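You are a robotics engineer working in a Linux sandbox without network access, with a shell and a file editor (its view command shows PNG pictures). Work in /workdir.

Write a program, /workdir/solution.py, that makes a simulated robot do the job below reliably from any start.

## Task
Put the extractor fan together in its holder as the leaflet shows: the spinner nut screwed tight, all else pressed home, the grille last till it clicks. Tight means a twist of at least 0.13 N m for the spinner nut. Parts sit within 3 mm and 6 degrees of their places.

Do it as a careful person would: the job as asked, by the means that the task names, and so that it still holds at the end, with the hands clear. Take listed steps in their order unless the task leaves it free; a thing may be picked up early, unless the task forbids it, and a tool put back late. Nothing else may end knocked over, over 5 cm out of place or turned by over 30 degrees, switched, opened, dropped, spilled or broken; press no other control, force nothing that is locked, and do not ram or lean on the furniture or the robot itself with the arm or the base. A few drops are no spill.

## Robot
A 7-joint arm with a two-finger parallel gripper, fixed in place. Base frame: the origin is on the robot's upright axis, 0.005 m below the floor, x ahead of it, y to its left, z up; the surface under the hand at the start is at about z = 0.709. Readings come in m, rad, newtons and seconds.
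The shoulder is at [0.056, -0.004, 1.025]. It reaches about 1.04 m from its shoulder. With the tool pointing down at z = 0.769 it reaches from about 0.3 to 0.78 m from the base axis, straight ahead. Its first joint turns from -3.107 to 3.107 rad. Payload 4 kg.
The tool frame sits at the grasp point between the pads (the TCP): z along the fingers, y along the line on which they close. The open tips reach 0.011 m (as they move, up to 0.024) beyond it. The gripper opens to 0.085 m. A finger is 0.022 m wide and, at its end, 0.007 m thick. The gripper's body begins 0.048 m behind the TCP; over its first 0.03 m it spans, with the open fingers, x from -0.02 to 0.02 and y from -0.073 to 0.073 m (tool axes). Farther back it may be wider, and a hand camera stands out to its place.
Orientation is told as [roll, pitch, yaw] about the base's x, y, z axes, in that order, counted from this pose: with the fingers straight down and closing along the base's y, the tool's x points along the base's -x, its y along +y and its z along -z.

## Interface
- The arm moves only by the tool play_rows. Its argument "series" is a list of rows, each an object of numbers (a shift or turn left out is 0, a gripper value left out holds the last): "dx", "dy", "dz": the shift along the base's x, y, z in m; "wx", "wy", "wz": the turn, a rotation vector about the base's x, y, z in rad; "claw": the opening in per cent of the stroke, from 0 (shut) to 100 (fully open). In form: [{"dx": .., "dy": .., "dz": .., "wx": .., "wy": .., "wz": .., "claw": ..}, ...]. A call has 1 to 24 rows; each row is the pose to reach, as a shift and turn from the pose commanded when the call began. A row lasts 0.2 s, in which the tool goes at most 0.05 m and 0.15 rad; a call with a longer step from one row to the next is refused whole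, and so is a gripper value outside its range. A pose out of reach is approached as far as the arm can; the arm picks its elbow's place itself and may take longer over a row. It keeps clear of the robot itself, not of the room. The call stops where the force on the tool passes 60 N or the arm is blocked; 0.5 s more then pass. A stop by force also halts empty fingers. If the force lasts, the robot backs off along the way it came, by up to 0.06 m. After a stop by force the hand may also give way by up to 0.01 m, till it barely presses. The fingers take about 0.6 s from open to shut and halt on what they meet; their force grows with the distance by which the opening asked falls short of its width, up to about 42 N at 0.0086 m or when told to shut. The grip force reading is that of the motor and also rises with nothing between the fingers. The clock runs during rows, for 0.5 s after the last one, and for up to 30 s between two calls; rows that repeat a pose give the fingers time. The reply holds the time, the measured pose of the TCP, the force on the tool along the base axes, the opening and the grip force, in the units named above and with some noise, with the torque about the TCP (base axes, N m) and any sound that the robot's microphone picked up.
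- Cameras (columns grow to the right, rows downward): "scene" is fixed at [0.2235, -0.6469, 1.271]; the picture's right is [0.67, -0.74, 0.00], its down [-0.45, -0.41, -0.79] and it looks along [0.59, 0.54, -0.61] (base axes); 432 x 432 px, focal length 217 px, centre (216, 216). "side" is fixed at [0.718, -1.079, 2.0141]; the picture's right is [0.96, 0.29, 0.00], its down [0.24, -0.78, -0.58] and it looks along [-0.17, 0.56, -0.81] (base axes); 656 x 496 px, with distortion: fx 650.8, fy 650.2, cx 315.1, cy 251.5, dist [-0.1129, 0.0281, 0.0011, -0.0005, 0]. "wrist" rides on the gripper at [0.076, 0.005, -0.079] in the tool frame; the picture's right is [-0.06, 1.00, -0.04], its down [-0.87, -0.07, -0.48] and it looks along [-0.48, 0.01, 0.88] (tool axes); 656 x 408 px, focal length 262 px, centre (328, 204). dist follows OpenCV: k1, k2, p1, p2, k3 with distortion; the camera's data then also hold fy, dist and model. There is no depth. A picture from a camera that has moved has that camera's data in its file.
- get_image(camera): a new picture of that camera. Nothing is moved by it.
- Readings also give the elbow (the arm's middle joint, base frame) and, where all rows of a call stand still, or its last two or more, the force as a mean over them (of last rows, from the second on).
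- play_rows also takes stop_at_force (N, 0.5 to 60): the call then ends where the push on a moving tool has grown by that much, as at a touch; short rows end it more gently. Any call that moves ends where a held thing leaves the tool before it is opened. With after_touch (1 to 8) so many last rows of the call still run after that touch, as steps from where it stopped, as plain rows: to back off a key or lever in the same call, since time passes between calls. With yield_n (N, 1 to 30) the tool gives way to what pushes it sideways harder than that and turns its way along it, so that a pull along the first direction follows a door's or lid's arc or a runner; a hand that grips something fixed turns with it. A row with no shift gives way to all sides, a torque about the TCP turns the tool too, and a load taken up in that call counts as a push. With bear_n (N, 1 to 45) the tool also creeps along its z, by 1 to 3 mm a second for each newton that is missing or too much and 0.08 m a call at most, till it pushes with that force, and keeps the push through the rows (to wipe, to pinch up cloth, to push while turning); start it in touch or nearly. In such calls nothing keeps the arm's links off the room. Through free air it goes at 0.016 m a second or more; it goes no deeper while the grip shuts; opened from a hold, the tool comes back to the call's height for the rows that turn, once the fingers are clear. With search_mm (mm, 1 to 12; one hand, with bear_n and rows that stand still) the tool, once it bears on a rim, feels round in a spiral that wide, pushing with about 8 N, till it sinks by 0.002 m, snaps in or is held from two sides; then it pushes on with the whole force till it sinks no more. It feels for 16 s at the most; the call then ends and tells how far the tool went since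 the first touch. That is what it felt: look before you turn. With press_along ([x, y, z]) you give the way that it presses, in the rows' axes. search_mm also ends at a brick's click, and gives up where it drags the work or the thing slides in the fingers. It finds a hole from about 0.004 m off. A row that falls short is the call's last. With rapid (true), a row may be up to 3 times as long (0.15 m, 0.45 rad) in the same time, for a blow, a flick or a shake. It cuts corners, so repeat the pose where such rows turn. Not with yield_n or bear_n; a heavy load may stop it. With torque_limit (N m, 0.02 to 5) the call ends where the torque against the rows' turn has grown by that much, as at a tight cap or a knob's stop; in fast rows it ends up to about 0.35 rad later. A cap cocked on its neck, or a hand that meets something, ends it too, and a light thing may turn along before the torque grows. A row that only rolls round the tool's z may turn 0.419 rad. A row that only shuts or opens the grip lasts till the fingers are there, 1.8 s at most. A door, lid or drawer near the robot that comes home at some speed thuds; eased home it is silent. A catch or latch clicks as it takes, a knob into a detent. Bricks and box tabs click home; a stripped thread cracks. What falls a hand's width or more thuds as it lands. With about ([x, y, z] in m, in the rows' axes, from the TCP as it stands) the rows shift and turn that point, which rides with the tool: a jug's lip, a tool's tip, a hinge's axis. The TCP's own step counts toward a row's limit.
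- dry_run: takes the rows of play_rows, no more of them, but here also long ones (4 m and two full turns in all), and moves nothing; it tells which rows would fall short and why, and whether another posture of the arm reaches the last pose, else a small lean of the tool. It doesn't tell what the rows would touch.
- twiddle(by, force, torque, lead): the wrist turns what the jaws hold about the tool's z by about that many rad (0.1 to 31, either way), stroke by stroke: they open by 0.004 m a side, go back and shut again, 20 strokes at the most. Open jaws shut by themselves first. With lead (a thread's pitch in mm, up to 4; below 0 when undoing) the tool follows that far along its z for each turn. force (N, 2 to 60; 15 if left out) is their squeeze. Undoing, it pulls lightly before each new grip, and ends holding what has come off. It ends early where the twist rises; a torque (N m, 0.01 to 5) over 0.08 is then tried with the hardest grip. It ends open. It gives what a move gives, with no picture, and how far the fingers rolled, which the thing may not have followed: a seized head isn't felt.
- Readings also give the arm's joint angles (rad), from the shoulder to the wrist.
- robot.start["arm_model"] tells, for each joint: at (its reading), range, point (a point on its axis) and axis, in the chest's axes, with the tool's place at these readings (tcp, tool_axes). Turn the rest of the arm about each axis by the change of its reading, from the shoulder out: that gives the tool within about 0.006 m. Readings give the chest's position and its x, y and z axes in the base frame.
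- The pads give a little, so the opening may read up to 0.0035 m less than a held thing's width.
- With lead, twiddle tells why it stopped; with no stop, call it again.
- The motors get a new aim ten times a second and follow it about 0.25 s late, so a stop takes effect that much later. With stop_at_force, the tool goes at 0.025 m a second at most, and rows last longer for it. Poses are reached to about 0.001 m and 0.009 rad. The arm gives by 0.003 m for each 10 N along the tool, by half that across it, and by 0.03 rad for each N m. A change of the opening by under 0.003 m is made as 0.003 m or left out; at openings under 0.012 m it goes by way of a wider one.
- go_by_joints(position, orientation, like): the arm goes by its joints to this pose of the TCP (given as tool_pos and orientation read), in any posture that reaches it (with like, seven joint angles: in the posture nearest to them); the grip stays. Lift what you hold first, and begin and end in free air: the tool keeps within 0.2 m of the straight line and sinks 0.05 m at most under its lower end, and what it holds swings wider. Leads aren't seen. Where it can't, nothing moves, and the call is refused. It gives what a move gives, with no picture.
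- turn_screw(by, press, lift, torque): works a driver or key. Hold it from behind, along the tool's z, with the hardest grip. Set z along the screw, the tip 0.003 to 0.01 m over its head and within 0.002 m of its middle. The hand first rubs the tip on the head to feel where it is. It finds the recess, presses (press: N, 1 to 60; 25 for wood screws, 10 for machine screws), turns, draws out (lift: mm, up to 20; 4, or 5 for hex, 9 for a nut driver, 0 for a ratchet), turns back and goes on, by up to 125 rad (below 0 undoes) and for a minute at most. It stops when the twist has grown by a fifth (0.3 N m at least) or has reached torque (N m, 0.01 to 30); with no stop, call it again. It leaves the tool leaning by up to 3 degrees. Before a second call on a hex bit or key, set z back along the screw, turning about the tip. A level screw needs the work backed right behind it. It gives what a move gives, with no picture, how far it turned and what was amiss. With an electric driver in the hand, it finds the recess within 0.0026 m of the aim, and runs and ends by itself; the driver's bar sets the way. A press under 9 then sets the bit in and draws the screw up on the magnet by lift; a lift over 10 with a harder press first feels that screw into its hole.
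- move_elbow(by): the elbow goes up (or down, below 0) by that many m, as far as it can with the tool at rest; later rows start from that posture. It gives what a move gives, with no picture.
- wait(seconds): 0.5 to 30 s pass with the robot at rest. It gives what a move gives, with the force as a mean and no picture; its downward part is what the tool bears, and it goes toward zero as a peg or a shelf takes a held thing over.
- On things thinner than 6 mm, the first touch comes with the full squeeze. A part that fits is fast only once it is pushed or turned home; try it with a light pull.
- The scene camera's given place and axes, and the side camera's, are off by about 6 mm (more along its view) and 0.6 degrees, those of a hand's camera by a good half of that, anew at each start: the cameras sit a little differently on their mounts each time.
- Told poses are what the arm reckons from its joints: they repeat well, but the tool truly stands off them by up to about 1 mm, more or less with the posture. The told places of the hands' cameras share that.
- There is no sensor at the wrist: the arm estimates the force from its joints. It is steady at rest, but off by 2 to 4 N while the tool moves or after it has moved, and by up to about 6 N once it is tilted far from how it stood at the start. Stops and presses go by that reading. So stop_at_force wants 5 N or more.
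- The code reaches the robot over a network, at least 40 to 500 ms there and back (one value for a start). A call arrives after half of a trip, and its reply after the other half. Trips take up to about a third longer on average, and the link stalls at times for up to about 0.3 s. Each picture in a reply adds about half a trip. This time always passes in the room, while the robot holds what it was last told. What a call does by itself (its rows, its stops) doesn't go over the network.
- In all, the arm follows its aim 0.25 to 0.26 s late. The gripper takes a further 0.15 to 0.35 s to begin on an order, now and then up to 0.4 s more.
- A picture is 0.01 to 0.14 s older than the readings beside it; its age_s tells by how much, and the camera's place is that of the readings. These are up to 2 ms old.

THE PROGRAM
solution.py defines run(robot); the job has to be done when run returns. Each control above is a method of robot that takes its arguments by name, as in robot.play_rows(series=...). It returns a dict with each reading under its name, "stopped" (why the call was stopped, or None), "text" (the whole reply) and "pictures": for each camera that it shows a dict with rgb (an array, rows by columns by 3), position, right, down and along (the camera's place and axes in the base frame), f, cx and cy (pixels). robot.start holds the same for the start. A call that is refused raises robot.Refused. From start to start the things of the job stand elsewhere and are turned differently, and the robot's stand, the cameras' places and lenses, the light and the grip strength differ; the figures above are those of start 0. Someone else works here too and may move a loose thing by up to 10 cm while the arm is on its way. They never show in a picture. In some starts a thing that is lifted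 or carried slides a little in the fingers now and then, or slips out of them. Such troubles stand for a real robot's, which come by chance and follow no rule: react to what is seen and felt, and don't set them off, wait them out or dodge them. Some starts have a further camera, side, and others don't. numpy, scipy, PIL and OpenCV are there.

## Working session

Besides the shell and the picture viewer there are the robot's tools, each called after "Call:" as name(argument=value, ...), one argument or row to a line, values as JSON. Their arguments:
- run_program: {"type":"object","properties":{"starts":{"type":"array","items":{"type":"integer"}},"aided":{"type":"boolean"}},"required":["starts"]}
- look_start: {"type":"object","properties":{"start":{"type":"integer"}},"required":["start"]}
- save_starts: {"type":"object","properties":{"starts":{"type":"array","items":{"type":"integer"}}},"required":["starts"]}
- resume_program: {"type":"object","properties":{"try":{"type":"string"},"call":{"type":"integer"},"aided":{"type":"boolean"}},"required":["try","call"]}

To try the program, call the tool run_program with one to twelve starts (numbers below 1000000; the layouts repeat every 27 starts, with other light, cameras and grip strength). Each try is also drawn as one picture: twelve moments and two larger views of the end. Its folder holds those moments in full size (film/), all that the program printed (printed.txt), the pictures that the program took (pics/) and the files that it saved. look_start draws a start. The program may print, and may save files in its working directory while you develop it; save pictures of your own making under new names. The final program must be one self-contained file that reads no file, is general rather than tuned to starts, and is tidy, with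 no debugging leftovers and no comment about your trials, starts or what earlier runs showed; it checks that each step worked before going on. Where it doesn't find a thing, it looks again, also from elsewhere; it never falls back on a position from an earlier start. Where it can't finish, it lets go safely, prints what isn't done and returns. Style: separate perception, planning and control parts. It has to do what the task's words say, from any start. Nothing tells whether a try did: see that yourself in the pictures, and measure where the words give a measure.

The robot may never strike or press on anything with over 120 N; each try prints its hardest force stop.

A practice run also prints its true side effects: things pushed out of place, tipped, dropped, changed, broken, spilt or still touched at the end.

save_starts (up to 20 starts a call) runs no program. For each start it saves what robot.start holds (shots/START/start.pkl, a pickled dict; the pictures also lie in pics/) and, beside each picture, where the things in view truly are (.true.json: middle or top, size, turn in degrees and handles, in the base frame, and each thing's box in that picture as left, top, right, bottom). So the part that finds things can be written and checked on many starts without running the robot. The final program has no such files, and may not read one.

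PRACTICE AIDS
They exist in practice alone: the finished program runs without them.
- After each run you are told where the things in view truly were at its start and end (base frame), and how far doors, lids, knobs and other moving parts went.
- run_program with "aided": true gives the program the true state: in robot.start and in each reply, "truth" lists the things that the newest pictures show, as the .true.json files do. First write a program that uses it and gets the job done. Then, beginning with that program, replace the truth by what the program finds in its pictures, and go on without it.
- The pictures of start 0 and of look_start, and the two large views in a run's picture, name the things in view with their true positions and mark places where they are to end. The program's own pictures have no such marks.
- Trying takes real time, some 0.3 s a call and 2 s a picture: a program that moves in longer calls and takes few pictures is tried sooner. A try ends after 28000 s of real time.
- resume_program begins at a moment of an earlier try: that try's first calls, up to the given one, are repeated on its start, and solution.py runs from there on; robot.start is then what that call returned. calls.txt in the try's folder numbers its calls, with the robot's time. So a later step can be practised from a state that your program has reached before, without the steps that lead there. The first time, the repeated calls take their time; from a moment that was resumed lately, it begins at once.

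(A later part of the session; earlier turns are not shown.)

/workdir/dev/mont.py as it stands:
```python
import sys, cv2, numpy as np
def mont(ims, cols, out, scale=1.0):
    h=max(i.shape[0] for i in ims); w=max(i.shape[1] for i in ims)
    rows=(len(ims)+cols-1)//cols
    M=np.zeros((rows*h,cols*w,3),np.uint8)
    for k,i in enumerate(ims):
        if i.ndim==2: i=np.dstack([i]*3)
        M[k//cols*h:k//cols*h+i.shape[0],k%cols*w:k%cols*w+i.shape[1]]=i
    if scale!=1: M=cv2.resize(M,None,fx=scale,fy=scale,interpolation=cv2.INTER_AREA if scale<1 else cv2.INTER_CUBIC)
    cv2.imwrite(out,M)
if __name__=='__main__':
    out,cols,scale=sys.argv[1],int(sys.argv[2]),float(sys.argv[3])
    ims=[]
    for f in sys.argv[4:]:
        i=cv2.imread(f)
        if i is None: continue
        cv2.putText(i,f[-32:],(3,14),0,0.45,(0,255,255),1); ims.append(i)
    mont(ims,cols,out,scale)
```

```bash
cd /workdir; ls runs/004_start4 runs/004_start4/pics | head -70; cut -c1-420 runs/004_start4/printed.txt | head -45; head -c 1500 runs/004_start4/calls.txt
```

```text
runs/004_start4:
calls.txt
film
film.png
pics
printed.txt
solution.py

runs/004_start4/pics:
000_scene.json
000_scene.png
000_side.json
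000_side.png
000_wrist.json
000_wrist.png
002_wrist.json
002_wrist.png
005_wrist.json
005_wrist.png
007_wrist.json
007_wrist.png
010_wrist.json
010_wrist.png
012_wrist.json
012_wrist.png
014_wrist.json
014_wrist.png
017_wrist.json
017_wrist.png
020_wrist.json
020_wrist.png
023_wrist.json
023_wrist.png
025_wrist.json
025_wrist.png
030_wrist.json
030_wrist.png
035_wrist.json
035_wrist.png
039_wrist.json
039_wrist.png
044_wrist.json
044_wrist.png
049_wrist.json
049_wrist.png
054_wrist.json
054_wrist.png
059_wrist.json
059_wrist.png
064_wrist.json
064_wrist.png
['Refused', 'start']
{'capacitor': {'name': 'capacitor', 'centre': [0.481, -0.319, 0.678], 'size': [0.037, 0.017, 0.023], 'yaw': -152.0, 'tilt': 0, 'foot_top_z': [0.667, 0.69]}, 'humidity sensor': {'name': 'humidity sensor', 'centre': [0.477, 0.217, 0.678], 'size': [0.017, 0.017, 0.023], 'yaw': -18.0, 'tilt': 0, 'foot_top_z': [0.667, 0.69]}, 'fan motor': {'name': 'fan motor', 'centre': [0.479, -0.55, 0.689], 'size': [0.044, 0.044, 0.073]
dict_keys(['stopped', 'text', 'time', 'tool_pos', 'orientation', 'force', 'wrist_torque', 'finger_gap', 'gripper_force', 'joint angles', 'elbow', "joints allow a turn about the tool's z of", 'chest position', 'chest axes', 'truth', 'pictures']) dict_keys([]) time: 2.6
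tool_pos: [0.763, -0.0832, 1.0053]
orientation: [-0.002, -0.449, -0.278]
force: [-1.0, 2.9, 1.2]
wrist_torque: [-0.32, 0.03, 0.06]
finger_gap: 0.0852
gripper_force: 0.1
joint angles: [0.291, 0.777, 0.824, 1.107, -0.618, 1.021, -2.965]
elbow: [0.348, 0.0791, 1.3209]
joints allow a turn about the tool's z of: [0.175, -6.283]
chest position: [-0.0001, 0.0, 1.0247]
chest axes: [[1.0, 0.0, 0.0], [0.0, 1.0, 0.0], [0.0, 0.0, 1.0]]
 t 2.6 p [ 0.763  -0.0832  1.0053] err [-0.7237 -0.3936 -0.1791] rerr [-0.0015  0.0015  0.0004] F [-1.0, 2.9, 1.2] T [-0.32, 0.03, 0.06] gap 0.0852 0.1 q [0.291, 0.777, 0.824, 1.107, -0.618, 1.021, -2.965] None
dict_keys(['stopped', 'text', 'taken', 'truth', 'pictures']) taken
 t 6.0 p [ 0.8585 -0.0509  0.9759] err [-89.3063 -29.904   27.8414] rerr [ 0.0037 -0.     -0.    ] F [-0.6, 1.6, 0.3] T [-0.09, -0.02, 0.16] gap 0.0852 0.1 q [0.26, 1.229, 1.651, 0.586, -1.478, 1.449, -3.065] None
 t 8.8 p [ 0.7987 -0.2617  0.9754] err [-88.4661 -29.2264  27.3414] rerr [ 0.002   0.0005 -0.0009] F [-1.1, 2.4, 0.0] T [-0.39, 0.09, 0.08] gap 0.0852 0.1 q [0.002, 1.206, 1.616, 0.75, -1.564, 1.47, -2.653] None
 t 11.0 p [ 0.7546 -0.25    0.9097] err [-88.7326 -30.0955  27.2414] rerr [ 0.002   0.0005 -0.0009] F [-1.1, 1.1, -1.4] T [-0.27, -0.19, 0.09] gap 0.0852 0.0 q [0.157, 1.262, 1.602, 1.147, -1.6, 1.389, -2.402] None
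 t 13.1 p [ 0.8154 -0.0381  0.9101] err [-88.5728 -29.673   27.6414] rerr [ 0.0006  0.0019 -0.0017] F [-0.9, 2.0, 0.6] T [-0.14, -0.07, -0.19] gap 0.0852 0.0 q [0.464, 1.307, 1.665, 1.03, -1.527, 1.358, -2.824] None
 t 14.7 p [ 0.7766 -0.0274  0.8528] err [-89.0185 -29.971   27.7414] rerr [ 0.0017 -0.0005 -0.0009] F [0.2, 1.7, -1.1] T [-0.25, -0.06, 0.06] gap 0.0852 0.0 q [0.581, 1.37, 1.63, 1.293, -1.592, 1.278, -2.676] None
 t 16.5 p [ 0.7305 -0.191   0.8533] err [-88.2601 -30.1565  28.2414] rerr [ 0.0063 -0.0008  0.0013] F [-0.2, 1.6, -0.7] T [-0.32, -0.08, 0.08] gap 0.0852 0.1 q [0.328, 1.326, 1.588, 1.401, -1.665, 1.323, -2.307] None
 t 21.0 p [ 0.5637 -0.2246  0.8607] err [-88.6419 -28.86    28.2217] rerr [ 0.    -0.007  0.   ] F [-0.4, 0.5, -1.2] T [-0.07, 0.01, 0.22] gap 0.0852 0.1 q [0.0, 1.299, 1.354, 0.782, -0.906, 1.93, -2.316] None
 t 22.8 p [ 0.5195 -0.2246  0.8663] err [-89.1982 -28.86    28.0906] rerr [-0.    -0.007 -0.   ] F [-0.4, -0.6, -1.3] T [0.1, -0.01, 0.35] gap 0.0852 0.1 q [0.208, 1.009, 1.335, 1.574, -1.004, 1.368, -1.902] None
 t 26.3 p [ 0.5331 -0.222   0.8485] err [-88.6157 -29.6374  28.1796] rerr [ 0.002 -0.002  0.003] F [-2.3, 0.6, 0.0] T [-0.01, -0.18, 0.24] gap 0.0852 0.1 q [0.101, 0.885, 0.998, 1.541, -0.791, 1.161, -0.51] None
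grille t 31.7 p [0.5142 0.0608 0.7998] err [-88.3824 -29.508   27.3686] rerr [-0.002 -0.002  0.003] F [-1.3, 0.0, -1.1] T [-0.01, -0.1, 0.27] gap 0.0852 0.1 q [0.86, 1.084, 1.33, 1.826, -1.136, 1.241, -2.306] None
sensor t 36.1 p [0.397  0.1837 0.7698] err [-88.5824 -29.608   27.3686] rerr [-0.002 -0.002  0.002] F [0.2, 0.1, -0.8] T [-0.04, 0.11, 0.26] gap 0.0852 0.1 q [1.302, 1.112, 1.36, 2.094, -1.251, 1.175, -2.461] None
timer t 40.7 p [ 0.3805 -0.124   0.7648] err [-89.0824 -29.308   27.3686] rerr [ 0.    -0.     0.002] F [0.4, 0.9, -0.8] T [-0.01, 0.11, 0.22] gap 0.0852 0.0 q [0.412, 0.97, 1.222, 2.227, -1.23, 0.965, -1.539] None
cap t 45.3 p [ 0.4007 -0.3518  0.7677] err [-88.8824 -29.108   27.2686] rerr [ 0.    -0.002  0.002] F [-0.9, 2.3, 0.1] T [-0.27, -0.14, 0.49] gap 0.0852 0.1 q [-0.175, 1.073, 1.134, 1.724, -1.093, 1.115, -1.466] None
imp t 50.5 p [ 0.387  -0.4329  0.7697] err [-88.5824 -29.208   27.2686] rerr [ 0.    -0.002  0.002] F [-0.7, 1.0, 0.4] T [-0.16, -0.06, 0.28] gap 0.0852 0.1 q [-0.367, 1.121, 1.112, 1.518, -1.059, 1.185, -1.464] None
nut t 55.6 p [ 0.473  -0.4602  0.7663] err [-88.5824 -30.508   27.8686] rerr [ 0.    -0.003  0.002] F [-0.8, 1.0, 0.5] T [-0.33, 0.01, 0.31] gap 0.0852 0.1 q [-0.394, 1.229, 1.115, 1.178, -1.068, 1.314, -1.716] None
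motor t 61.2 p [ 0.4001 -0.5833  0.7796] err [-87.4824 -29.608   28.1686] rerr [ 0.    -0.003  0.003] F [-0.9, 0.7, -0.1] T [-0.15, -0.11, 0.14] gap 0.0852 0.1 q [-0.723, 1.288, 1.101, 0.833, -1.047, 1.436, -1.688] None
term t 67.6 p [ 0.2785 -0.5054  0.7661] err [-88.0824 -29.708   28.6686] rerr [-0.002 -0.003  0.002] F [-0.7, -2.5, -0.4] T [0.18, -0.12, 0.11] gap 0.0852 0.0 q [-0.616, 1.136, 1.107, 1.489, -1.065, 1.192, -1.237] None
1 2.6 s play_rows
2 2.8 s get_image
3 6.0 s play_rows
4 6.2 s get_image
5 8.8 s play_rows
6 9.0 s get_image
7 11.0 s play_rows
8 11.2 s get_image
9 13.1 s play_rows
10 13.3 s get_image
11 14.7 s play_rows
12 14.9 s get_image
13 16.5 s play_rows
14 16.7 s get_image
15 18.7 s play_rows
16 21.0 s play_rows
17 21.1 s get_image
18 22.8 s play_rows
19 23.0 s get_image
20 26.3 s play_rows
21 26.5 s get_image
22 27.5 s play_rows
23 30.6 s play_rows
24 31.7 s play_rows
25 31.9 s get_image
26 33.3 s play_rows
27 35.0 s play_rows
28 36.1 s play_rows
29 36.3 s get_image
30 37.5 s play_rows
31 39.6 s play_rows
32 40.7 s play_rows
33 40.9 s get_image
34 42.3 s play_rows
35 44.2 s play_rows
36 45.3 s play_rows
37 45.5 s get_image
38 47.5 s play_rows
39 49.3 s play_rows
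40 50.5 s play_rows
41 50.7 s get_image
42 52.6 s play_rows
43 54.5 s play_rows
44 55.6 s play_rows
45 55.8 s get_image
46 57.8 s play_rows
47 60.1 s play_rows
48 61.2 s play_rows
49 61.4 s get_image
50 63.3 s play_rows
51 65.7 s play_rows
52 67.6 s play_rows
53 67.8 s get_image
54 70.0 s play_rows
```

```bash
cd /workdir && python3 - <<'E'
import cv2,sys
sys.path.insert(0,'dev')
from mont import mont
ims=[cv2.imread(f'runs/004_start4/pics/{n:03d}_wrist.png')[::-1,::-1] for n in (5,7,12,10,14,17)]
mont(ims,2,'tmp/a.png',1.3)
E
```

```text
(no output)
```

View /workdir/tmp/a.png

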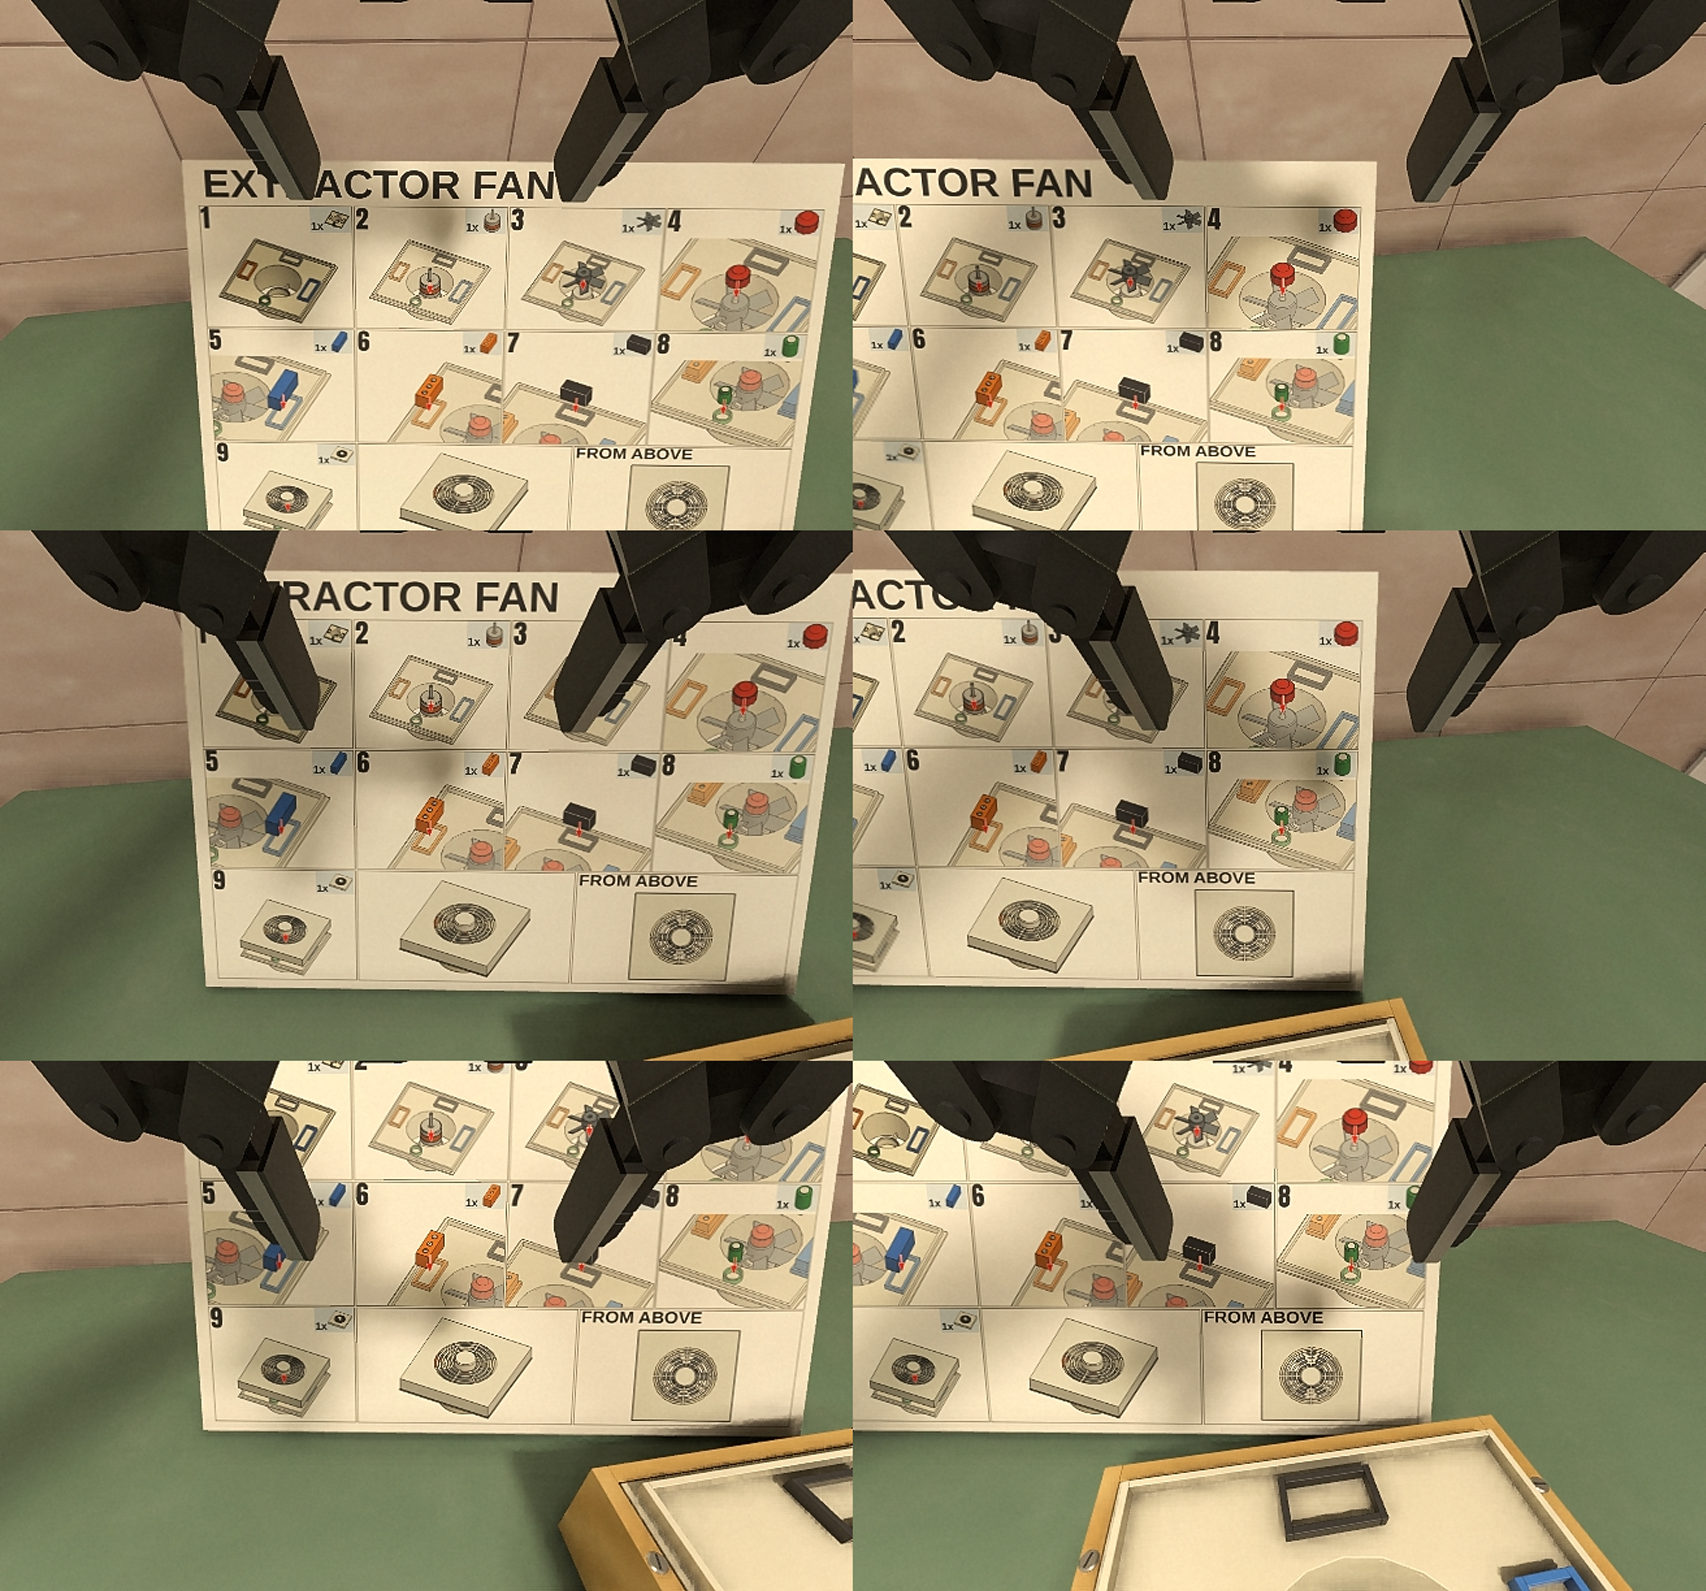

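```bash
cd /workdir && python3 - <<'E'
import cv2,sys,json,numpy as np
sys.path.insert(0,'dev')
from mont import mont
def crop(n,c,r,sz=480):
    im=cv2.imread(f'runs/004_start4/pics/{n:03d}_wrist.png'); j=json.load(open(f'runs/004_start4/pics/{n:03d}_wrist.json'))
    d=np.array(c)-j['position']; z=d@j['along']; u=j['cx']+j['f']*(d@j['right'])/z; v=j['cy']+j['f']*(d@j['down'])/z
    s=sz/2/(r*j['f']/z)
    return cv2.warpAffine(im,np.array([[-s,0,sz/2+s*u],[0,-s,sz/2+s*v]]),(sz,sz),flags=cv2.INTER_CUBIC)
H=[0.618,-0.192,0.74]
ims=[crop(20,H,0.12),crop(23,H,0.13),crop(25,H,0.13),crop(30,[0.594,0.094,0.71],0.13),crop(35,[0.477,0.217,0.68],0.03),crop(39,[0.461,-0.091,0.675],0.045),crop(44,[0.481,-0.319,0.678],0.04),crop(49,[0.467,-0.4,0.68],0.06),crop(54,[0.553,-0.426,0.676],0.03),crop(59,[0.479,-0.55,0.689],0.055),crop(64,[0.358,-0.472,0.675],0.04),crop(20,[0.618,-0.192,0.69],0.05)]
mont(ims,4,'tmp/a.png',0.9)
E
```

```text
(no output)
```

View /workdir/tmp/a.png

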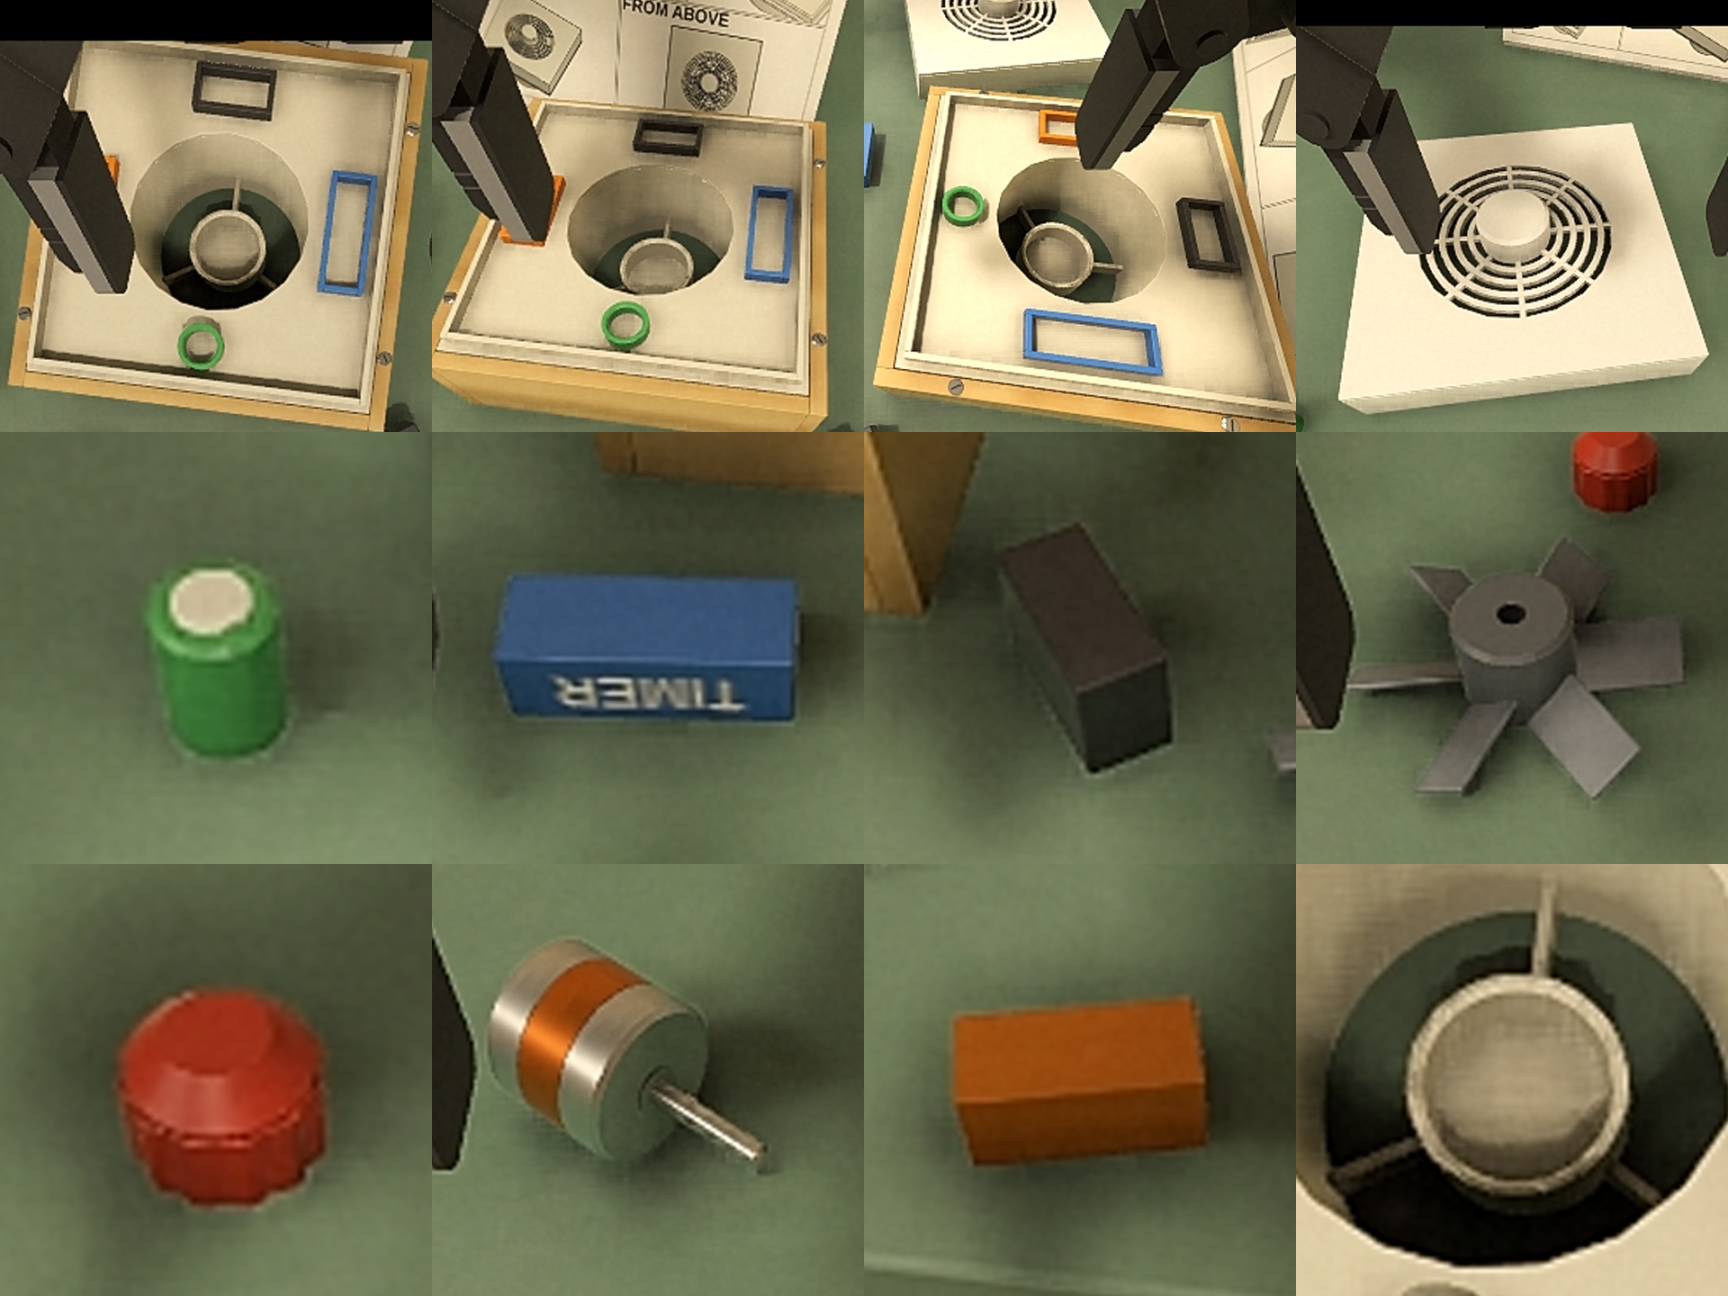

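```bash
cd /workdir
cat > dev/base0.py <<'E'
import numpy as np, pickle
from scipy.spatial.transform import Rotation as Ro
np.set_printoptions(precision=4,suppress=True,linewidth=200)
R0=np.diag([-1.,1,-1])
def rv(v): return Ro.from_rotvec(v).as_matrix()
def lg(R): return Ro.from_matrix(R).as_rotvec()
def Rz(a): return rv([0,0,a])
def Ry(a): return rv([0,a,0])
def Rx(a): return rv([a,0,0])
def down(yaw,pitch=0): return Rz(yaw)@Ry(pitch)@R0
class Arm:
    def __init__(s,robot):
        s.r=robot; s.shots=[]
        s.take(robot.start if 'tool_pos' in robot.start else robot.wait(seconds=0.5))
        w=robot.start['pictures'].get('wrist') or robot.get_image(camera='wrist')['pictures']['wrist']
        s.camp=s.R.T@(w['position']-s.p); s.camR=s.R.T@np.array([w['right'],w['down'],w['along']]).T
    def take(s,d):
        s.d=d; s.p=np.array(d['tool_pos']); s.R=Ro.from_euler('xyz',d['orientation']).as_matrix()@R0
        return d
    def rel(s,dp=(0,0,0),dw=(0,0,0),claw=None,v=0.045,w=0.14,hold=0,**kw):
        dp=np.array(dp,float); dw=np.array(dw,float)
        n=max(1,int(np.ceil(max(np.linalg.norm(dp)/v,np.linalg.norm(dw)/w)))); left=n
        while left:
            m=min(left,24-hold); rows=[]; left-=m
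            for i in list(range(1,m+1))+[m]*hold:
                r=dict(zip(('dx','dy','dz','wx','wy','wz'),map(float,np.r_[dp,dw]*i/n)))
                if claw is not None: r['claw']=float(claw)
                rows.append(r)
            d=s.take(s.r.play_rows(series=rows,**kw))
            if d['stopped']: break
        return d
    def go(s,p=None,R=None,fine=0,**kw):
        p=s.p if p is None else np.array(p,float); R=s.R if R is None else R
        s.tp,s.tR=p,R
        d=s.rel(p-s.p,lg(R@s.R.T),**kw)
        for i in range(fine):
            if np.linalg.norm(p-s.p)<0.0003 and np.linalg.norm(lg(R@s.R.T))<0.005: break
            d=s.rel(p-s.p,lg(R@s.R.T))
        return d
    def joints(s,p,R):
        az=np.arctan2(p[1],p[0]-0.06); yaw=np.arctan2(-R[0,1],R[1,1]); q7=(yaw-az+2*np.pi)%(2*np.pi)-np.pi
        s.tp,s.tR=np.array(p),R
        return s.take(s.r.go_by_joints(position=list(map(float,p)),orientation=Ro.from_matrix(R@R0).as_euler('xyz').tolist(),like=[az,0.6,0,1.4,0,1.1,q7]))
    def aim(s,target,dist,R,up=0):
        a=R@s.camR@[0,-np.sin(up),np.cos(up)]
        return np.array(target)-dist*a-R@s.camp
    def shot(s,tag,cam='wrist'):
        d=s.r.get_image(camera=cam); s.shots.append(dict(tag=tag,cam=cam,pic=d['pictures'][cam],p=s.p,R=s.R,gap=s.d['finger_gap'],truth=d.get('truth'))); return d
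    def save(s): pickle.dump(s.shots,open('shots.pkl','wb'))
    def truth(s,name,cam='wrist',tag='t'):
        for t in s.shot(tag,cam)['truth']:
            if name in t['name']: print('TRUTH',t); return t
    def show(s,tag=''):
        d=s.d; extra=[l for l in d['text'].split('\n') if l.split(':')[0] not in ('time','tool_pos','orientation','force','wrist_torque','finger_gap','gripper_force','joint angles','elbow','chest position','chest axes',"joints allow a turn about the tool's z of")]
        print(tag,'t',d['time'],'p',s.p,'o',d['orientation'],'F',d['force'],'T',d['wrist_torque'],'gap',d['finger_gap'],d['gripper_force'],d['stopped'] or '',extra or '')
    def err(s,tag=''): print(tag,'t',s.d['time'],'err',np.round((s.p-s.tp)*1000,1),np.round(lg(s.R@s.tR.T)*1000),s.d['joint angles'])
E
cat dev/base0.py > solution.py; cat >> solution.py <<'E'
def run(robot):
    a=Arm(robot)
    H=np.array([0.618,-0.192,0.735])
    a.joints([0.55,-0.19,0.98],down(1.0)); a.show('gbj'); a.err()
    for yaw,pitch,dist in [(0.5,0.2,0.22),(1.45,0.3,0.2),(1.45,-0.4,0.2),(2.3,0,0.19),(3.02,0.3,0.2),(3.02,0.7,0.17),(3.8,0,0.19),(4.6,0.3,0.2),(4.6,-0.4,0.2),(5.4,-0.6,0.2)]:
        R=down(yaw,pitch); a.go(a.aim(H,dist,R,0.15),R); a.err('h'); a.shot('housing')
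    a.go([0.6,-0.1,0.9],down(4.6))
    for yaw,pitch,dist in [(4.6,-0.5,0.2),(3.14,0.3,0.2),(1.6,0,0.2),(0.8,-0.6,0.2)]:
        R=down(yaw,pitch); a.go(a.aim([0.594,0.094,0.70],dist,R,0.1),R); a.err('g'); a.shot('grille')
    a.go([0.5,0.05,0.85],down(1.57))
    p=np.array([0.42,0.03,0.75])
    a.go(p); a.err('fine')
    for i in range(4): a.go(p,down(1.57)); a.err('fine')
    for i in range(4):
        p=p+[0.0004,-0.0003,0]; a.go(p,down(1.57)); a.err('step')
    for c in (100,70,45,20,0):
        a.rel(claw=c); a.show('claw%d'%c); a.shot('claw')
    a.go([0.42,0.03,0.70]); a.show()
    a.rel([0,0,-0.03],v=0.002,stop_at_force=6); a.show('touch')
    a.take(robot.wait(seconds=0.5)); a.show('wait')
    for i in range(3): a.rel([0,0,-0.002]); a.show('deeper')
    for i in range(6): a.rel([0,0,0.002]); a.show('up')
    a.rel([0,0,0.1],claw=100)
    for n,c,d in [('imp',[0.467,-0.4,0.68],0.145),('nut',[0.553,-0.426,0.676],0.14),('motor',[0.479,-0.55,0.689],0.14)]:
        a.go([a.p[0],a.p[1],0.85]); a.go([c[0],c[1],0.85])
        V=[(0.3,-0.4),(1.6,0.3),(2.9,0),(4.2,-0.3)]
        for yaw,pitch in (V if n!='nut' else V[::-1]):
            R=down(yaw,pitch); p=a.aim(c,d,R); p[2]=max(p[2],0.765)
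            a.go([a.p[0],a.p[1],0.82]); a.go([p[0],p[1],0.82],R); a.go(p,R); a.err(n); a.shot(n)
    a.go([a.p[0],a.p[1],0.85]); a.save()
E
```

```text
(no output)
```

Call:
run_program(
  starts=[4],
  aided=true,
)

```text
start 4: the program ran to its end; ended at 145 s after 118 calls; force stops 0; side effects: none; picture: runs/005_start4/film.png
truly, at the start (base frame, m): capacitor middle [0.481, -0.319, 0.678], turned -152.0 degrees; humidity sensor middle [0.477, 0.217, 0.678], turned -18.0 degrees; fan motor middle [0.479, -0.55, 0.689], turned -129.0 degrees; impeller middle [0.467, -0.4, 0.68], turned 157.0 degrees; spinner nut middle [0.553, -0.426, 0.676], turned -119.0 degrees; timer module middle [0.461, -0.091, 0.675], turned -1.0 degrees; terminal block middle [0.358, -0.472, 0.675], turned -177.0 degrees; front grille middle [0.594, 0.094, 0.69], turned -172.0 degrees; fan housing middle [0.618, -0.192, 0.705], turned -97.0 degrees; leaflet middle [0.902, -0.119, 0.799], turned -106.0 degrees
truly, at the end (base frame, m): capacitor middle [0.481, -0.319, 0.678], turned -152.0 degrees; humidity sensor middle [0.477, 0.217, 0.678], turned -18.0 degrees; fan motor middle [0.479, -0.55, 0.689], turned -129.0 degrees; impeller middle [0.467, -0.4, 0.68], turned 157.0 degrees; spinner nut middle [0.553, -0.426, 0.676], turned -119.0 degrees; timer module middle [0.461, -0.091, 0.675], turned -1.0 degrees; terminal block middle [0.358, -0.472, 0.675], turned -177.0 degrees; front grille middle [0.594, 0.094, 0.69], turned -172.0 degrees; fan housing middle [0.618, -0.192, 0.705], turned -97.0 degrees
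 by as much as was asked; the commanded pose now lies on the row's line, as far along as the tool got"]
wait t 63.6 p [0.4204 0.0294 0.6909] o [0.004, 0.002, 1.571] F [-1.8, 1.5, -0.5] T [-0.15, -0.21, 0.2] gap 0.0 47.8  ['mean force: [-1.73, 1.34, -0.48]']
deeper t 64.5 p [0.4204 0.0294 0.6909] o [0.002, 0.002, 1.571] F [-2.6, 1.1, 4.3] T [-0.1, -0.17, 0.21] gap 0.0 47.1  
deeper t 65.4 p [0.4204 0.0294 0.6908] o [0.002, 0.002, 1.571] F [-3.5, 1.2, 9.2] T [-0.12, -0.17, 0.22] gap 0.0 47.4  
deeper t 66.3 p [0.4204 0.0294 0.6908] o [0.002, 0.002, 1.571] F [-4.3, 1.2, 14.1] T [-0.11, -0.14, 0.21] gap 0.0 47.4  
up t 67.2 p [0.4204 0.0294 0.6908] o [0.002, 0.002, 1.571] F [-3.5, 1.2, 9.1] T [-0.09, -0.18, 0.22] gap 0.0 47.1  
up t 68.0 p [0.4204 0.0294 0.6909] o [0.002, 0.002, 1.571] F [-2.8, 1.1, 4.2] T [-0.1, -0.18, 0.2] gap 0.0 47.1  
up t 69.0 p [0.4204 0.0294 0.6909] o [0.004, 0.002, 1.571] F [-2.0, 1.2, -0.4] T [-0.13, -0.22, 0.2] gap 0.0 47.7  
up t 69.9 p [0.4204 0.0295 0.6928] o [0.004, 0.002, 1.571] F [-1.6, 1.3, -0.7] T [-0.19, -0.18, 0.21] gap 0.0 47.3  
up t 70.8 p [0.4202 0.0292 0.695 ] o [0.004, 0.002, 1.571] F [-1.0, 1.4, -1.0] T [-0.17, -0.07, 0.15] gap 0.0 47.1  
up t 71.7 p [0.4204 0.0294 0.697 ] o [0.004, 0.002, 1.571] F [-0.9, 1.1, -1.1] T [-0.09, -0.08, 0.17] gap 0.0 47.8  
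imp t 82.0 err [ 0.7 -0.2 -0.8] [ 3. -2.  6.] [-1.124, 0.906, -0.216, 1.552, -0.382, 0.623, -1.534]
imp t 87.5 err [-0.3  0.4 -1.2] [-2. -0. -8.] [-0.555, 0.817, 0.075, 1.691, 0.408, 0.492, -1.295]
imp t 92.7 err [ 0.6  0.2 -0.3] [0. 2. 0.] [-1.059, 0.963, -0.51, 1.419, 0.539, 0.901, 0.154]
imp t 97.9 err [ 0.7  0.  -0.7] [-1. -2. -7.] [-0.942, 1.005, -0.606, 1.449, 0.99, 1.033, 0.998]
nut t 105.0 err [0.6 0.  0.7] [ 2. -1.  3.] [-0.824, 1.157, -0.614, 1.037, 0.935, 1.213, 1.178]
nut t 110.2 err [ 0.1  0.8 -0.2] [-1.  4.  8.] [-0.942, 1.121, -0.552, 1.045, 0.557, 1.112, 0.178]
nut t 115.7 err [ 0.6  0.1 -0.7] [ 3. -2. -0.] [-0.606, 0.962, -0.094, 1.33, 0.489, 0.744, -1.33]
nut t 121.2 err [-0.5 -0.8  0.3] [-3.  3. -1.] [-1.014, 1.03, -0.251, 1.239, -0.225, 0.749, -1.789]
motor t 127.2 err [ 0.6 -0.4  0.8] [-0. -5. -1.] [-1.189, 1.171, -0.25, 0.894, -0.199, 1.025, -1.644]
motor t 132.7 err [0.3 0.  0.2] [ 0. -2.  3.] [-0.846, 0.997, -0.096, 1.244, 0.429, 0.723, -1.035]
motor t 138.1 err [-0.9  0.  -0.1] [ 3.  1. -3.] [-1.101, 1.215, -0.532, 0.791, 0.525, 1.237, 0.466]
motor t 143.5 err [ 0.9  0.6 -0.4] [ 0. -0.  1.] [-1.002, 1.197, -0.571, 0.913, 0.906, 1.182, 1.449]
```

```bash
cd /workdir; ls runs/005*; head -32 runs/005*/printed.txt
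```

```text
calls.txt
film
film.png
pics
printed.txt
shots.pkl
solution.py
gbj t 2.9 p [ 0.5499 -0.1902  0.98  ] o [0.002, -0.005, 0.998] F [-0.7, 0.8, 1.4] T [-0.08, 0.03, 0.28] gap 0.0852 0.1  
 t 2.9 err [-0.1 -0.2  0. ] [ 5. -1. -2.] [-0.353, 0.564, 0.04, 1.3, -0.028, 1.279, -1.749]
h t 4.4 err [1.  0.5 0.5] [-6.  7. -1.] [-0.147, 1.035, 0.227, 0.796, -0.047, 1.473, -2.356]
h t 6.9 err [-1.2  0.1 -0.2] [ 3. -2.  8.] [-0.044, 0.848, 0.094, 1.306, 0.269, 1.005, -1.723]
h t 9.0 err [ 0.2 -0.8 -0.7] [-2.  0. -3.] [-0.672, 1.016, -0.283, 0.984, -0.133, 1.314, -1.15]
h t 11.4 err [-0.1  0.8  1. ] [ 1.  1. -1.] [-0.457, 0.841, -0.284, 1.306, 0.246, 1.03, -0.707]
h t 13.8 err [ 0.4 -0.1  0.1] [-2. -4. -3.] [-0.703, 0.682, -0.475, 1.792, 0.508, 0.471, -0.183]
h t 15.9 err [-0.1 -0.3 -1. ] [-2.  2.  3.] [-0.452, 0.766, 0.065, 2.264, 0.487, -0.614, -0.138]
h t 18.9 err [-0.1  0.2 -0.3] [-5.  3. -2.] [-0.724, 0.965, -0.768, 1.283, 0.681, 1.157, 0.56]
h t 21.4 err [-0.1  0.3 -0.2] [ 2. -2. -1.] [-0.923, 1.197, -1.066, 1.012, 0.672, 1.374, 1.581]
h t 23.6 err [ 0.1 -0.4  0.6] [-1.  3. -2.] [-0.443, 0.976, -0.742, 1.306, 1.035, 1.328, 0.96]
h t 25.8 err [-0.5 -0.8  0.1] [ 3. -2.  0.] [-0.546, 0.792, -0.733, 1.937, 1.602, 0.895, 1.018]
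g t 30.3 err [-0.5 -0.3 -1.2] [-10.  -3.  -7.] [0.209, 1.126, -0.632, 1.115, 0.929, 1.52, 0.52]
g t 33.8 err [1.1 0.2 1.1] [-3. -7.  4.] [0.009, 0.668, -0.33, 1.95, 0.866, 0.367, -1.026]
g t 37.2 err [-1.  -0.1  0.1] [-0.  2. -1.] [0.075, 0.822, -0.199, 1.447, 0.187, 0.894, -1.873]
g t 39.9 err [-0.1  0.7 -0.2] [-4. -2.  3.] [-0.656, 0.857, -0.688, 2.056, -0.3, 0.03, -1.791]
fine t 43.6 err [-0.5 -0.1 -0.3] [0. 0. 0.] [-0.037, 0.672, -0.155, 2.147, 0.286, 0.339, -1.934]
fine t 44.6 err [0.8 0.6 0.3] [-2.  5.  3.] [-0.031, 0.674, -0.157, 2.135, 0.286, 0.358, -1.93]
fine t 45.6 err [-0.5 -0.2 -0.7] [ 2. -5.  1.] [-0.035, 0.672, -0.154, 2.149, 0.288, 0.335, -1.93]
fine t 46.5 err [-0.2  0.   0.8] [-2.  4.  1.] [-0.031, 0.67, -0.155, 2.14, 0.286, 0.353, -1.93]
fine t 47.4 err [ 0.7  0.5 -0.3] [-2.  4.  1.] [-0.03, 0.675, -0.154, 2.136, 0.286, 0.353, -1.93]
step t 48.3 err [-0.2 -0.9 -0.4] [ 2. -5. -8.] [-0.037, 0.672, -0.152, 2.147, 0.284, 0.335, -1.932]
step t 49.2 err [ 0.4 -0.2  0.8] [ 2. -5.  1.] [-0.037, 0.67, -0.155, 2.143, 0.286, 0.342, -1.925]
step t 50.1 err [-0.1  0.3 -0.4] [-2.  4.  1.] [-0.031, 0.675, -0.154, 2.136, 0.284, 0.353, -1.927]
step t 51.0 err [-0.3  0.6 -0.3] [-2.  4.  1.] [-0.033, 0.675, -0.154, 2.136, 0.284, 0.353, -1.927]
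claw100 t 51.9 p [0.4213 0.0294 0.7497] o [0.004, 0.002, 1.571] F [-0.2, 0.3, -1.2] T [0.0, 0.11, 0.21] gap 0.0852 0.0  ['mean force: [-0.27, 0.29, -1.22]']
claw70 t 53.9 p [0.4212 0.0294 0.7497] o [0.004, 0.002, 1.571] F [-0.3, 0.3, -1.4] T [-0.01, 0.11, 0.21] gap 0.0593 0.0  ['mean force: [-0.25, 0.27, -1.24]']
claw45 t 55.6 p [0.4213 0.0294 0.7497] o [0.004, 0.002, 1.571] F [-0.3, 0.3, -1.2] T [-0.01, 0.09, 0.21] gap 0.0384 0.0  ['mean force: [-0.22, 0.27, -1.26]']
claw20 t 57.2 p [0.4213 0.0294 0.7497] o [0.004, 0.002, 1.571] F [-0.2, 0.4, -1.2] T [-0.01, 0.1, 0.21] gap 0.0173 0.2  ['mean force: [-0.22, 0.29, -1.26]']
claw0 t 58.8 p [0.4213 0.0294 0.7497] o [0.004, 0.002, 1.571] F [-0.3, 0.3, -1.2] T [0.01, 0.1, 0.21] gap 0.0 47.7  ['mean force: [-0.22, 0.32, -1.21]']
 t 60.2 p [0.4201 0.0297 0.6999] o [0.004, 0.002, 1.571] F [-1.5, -0.4, -0.8] T [0.14, -0.23, 0.22] gap 0.0 47.6  
touch t 62.4 p [0.4206 0.0294 0.6909] o [0.002, 0.002, 1.571] F [-1.6, 1.3, -0.3] T [-0.15, -0.2, 0.2] gap 0.0 47.7 stopped in row 7: the force on the tool changed by as much as was asked; the commanded pose now lies on the row's line, as far along as the tool got ["stopped in row 7: the force on the tool changed by as much as was asked; the commanded pose now lies on the row's line, as far along as the tool got"]
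```

```bash
cd /workdir
cat > dev/ba.py <<'E'
import pickle,cv2,numpy as np,sys,itertools
from scipy.spatial.transform import Rotation as Ro
from scipy.optimize import least_squares
np.set_printoptions(precision=4,suppress=True,linewidth=200)
def cam(pic,x):
    A=np.array([pic['right'],pic['down'],pic['along']]).T
    return pic['position']+A@x[:3], A@Ro.from_rotvec(x[3:6]).as_matrix()
def calib(S,verbose=True):
    sift=cv2.SIFT_create(1500); F=[]
    for s in S:
        g=cv2.cvtColor(s['pic']['rgb'],cv2.COLOR_RGB2GRAY); k,d=sift.detectAndCompute(g,None)
        p=s['pic']; F.append((np.array([[(q.pt[0]+.25-p['cx'])/p['f'],(q.pt[1]+.25-p['cy'])/p['f'],1] for q in k]),d))
    bf=cv2.BFMatcher(); P=[]
    for i,j in itertools.combinations(range(len(S)),2):
        if np.linalg.norm(S[i]['pic']['position']-S[j]['pic']['position'])<0.02: continue
        m=[a for a,b in bf.knnMatch(F[i][1],F[j][1],2) if a.distance<0.7*b.distance]
        if len(m)>8: P.append((i,j,F[i][0][[a.queryIdx for a in m]],F[j][0][[a.trainIdx for a in m]]))
    def res(x):
        C=[cam(s['pic'],x) for s in S]; r=[]; k=np.array([1,1,1+(x[6] if len(x)>6 else 0)])
        for i,j,a,b in P:
            t=C[j][0]-C[i][0]; da=(a*k)@C[i][1].T; db=(b*k)@C[j][1].T
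            na=np.cross(t,da); nb=np.cross(t,db)
            e=(na*db).sum(1); r.append(250*e/np.sqrt(((na@C[j][1])[:,:2]**2).sum(1)+((nb@C[i][1])[:,:2]**2).sum(1)))
        return np.concatenate(r)
    x=np.zeros(6)
    for sc in (3,1,0.4): x=least_squares(res,x,loss='cauchy',f_scale=sc,x_scale=0.01).x
    r=res(x)
    if verbose:
        print(len(r),(abs(r)<1).mean(),np.median(abs(r)),x*1000)
        print(least_squares(res,np.r_[x,0],loss='cauchy',f_scale=.4,x_scale=0.01).x*1000)
    return x
def ortho(pic,x,org,ex,ey,half,n):
    c,A=cam(pic,x); g=(np.arange(n)+.5)/n*2*half-half
    P=np.array(org)+g[None,:,None]*np.array(ex)+g[::-1,None,None]*np.array(ey)
    q=(P-c)@A
    return cv2.remap(pic['rgb'][...,::-1],(pic['cx']-.5+pic['f']*q[...,0]/q[...,2]).astype('f4'),(pic['cy']-.5+pic['f']*q[...,1]/q[...,2]).astype('f4'),cv2.INTER_CUBIC)
if __name__=='__main__':
    S=pickle.load(open(sys.argv[1],'rb'))
    x=calib([s for s in S if s['tag'] in('housing','grille')]); np.save('tmp/cal.npy',x)
E
python3 dev/ba.py runs/005_start4/shots.pkl
python3 - <<'E'
import sys; sys.path.insert(0,'dev')
from ba import *
from mont import mont
S=[s for s in pickle.load(open('runs/005_start4/shots.pkl','rb')) if s['tag']=='housing']; x=np.load('tmp/cal.npy')
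y=np.radians(-97); ex=np.array([np.cos(y),np.sin(y),0]); ey=np.array([-np.sin(y),np.cos(y),0]); s=0.194/0.178
ims=[]
for z in (0.743,0.7365):
    I=np.median([ortho(v['pic'],x,[0.618,-0.192,z],ex*s,ey*s,0.11,880) for v in S],0).astype('u1')
    for k in range(-100,101,10):
        cv2.line(I,(440+4*k,0),(440+4*k,8 if k%50 else 16),(0,0,255)); cv2.line(I,(0,440+4*k),(8 if k%50 else 16,440+4*k),(0,0,255))
    ims.append(I)
mont(ims,2,'tmp/a.png')
E
```

```text
2423 0.20387948823772184 37.96916034418203 [-0.5423  0.7407  1.5178  1.8611  2.2898 -0.8812]
[-0.5831  0.803   2.2966  2.3215  2.4016 -0.9205 -3.3073]
```

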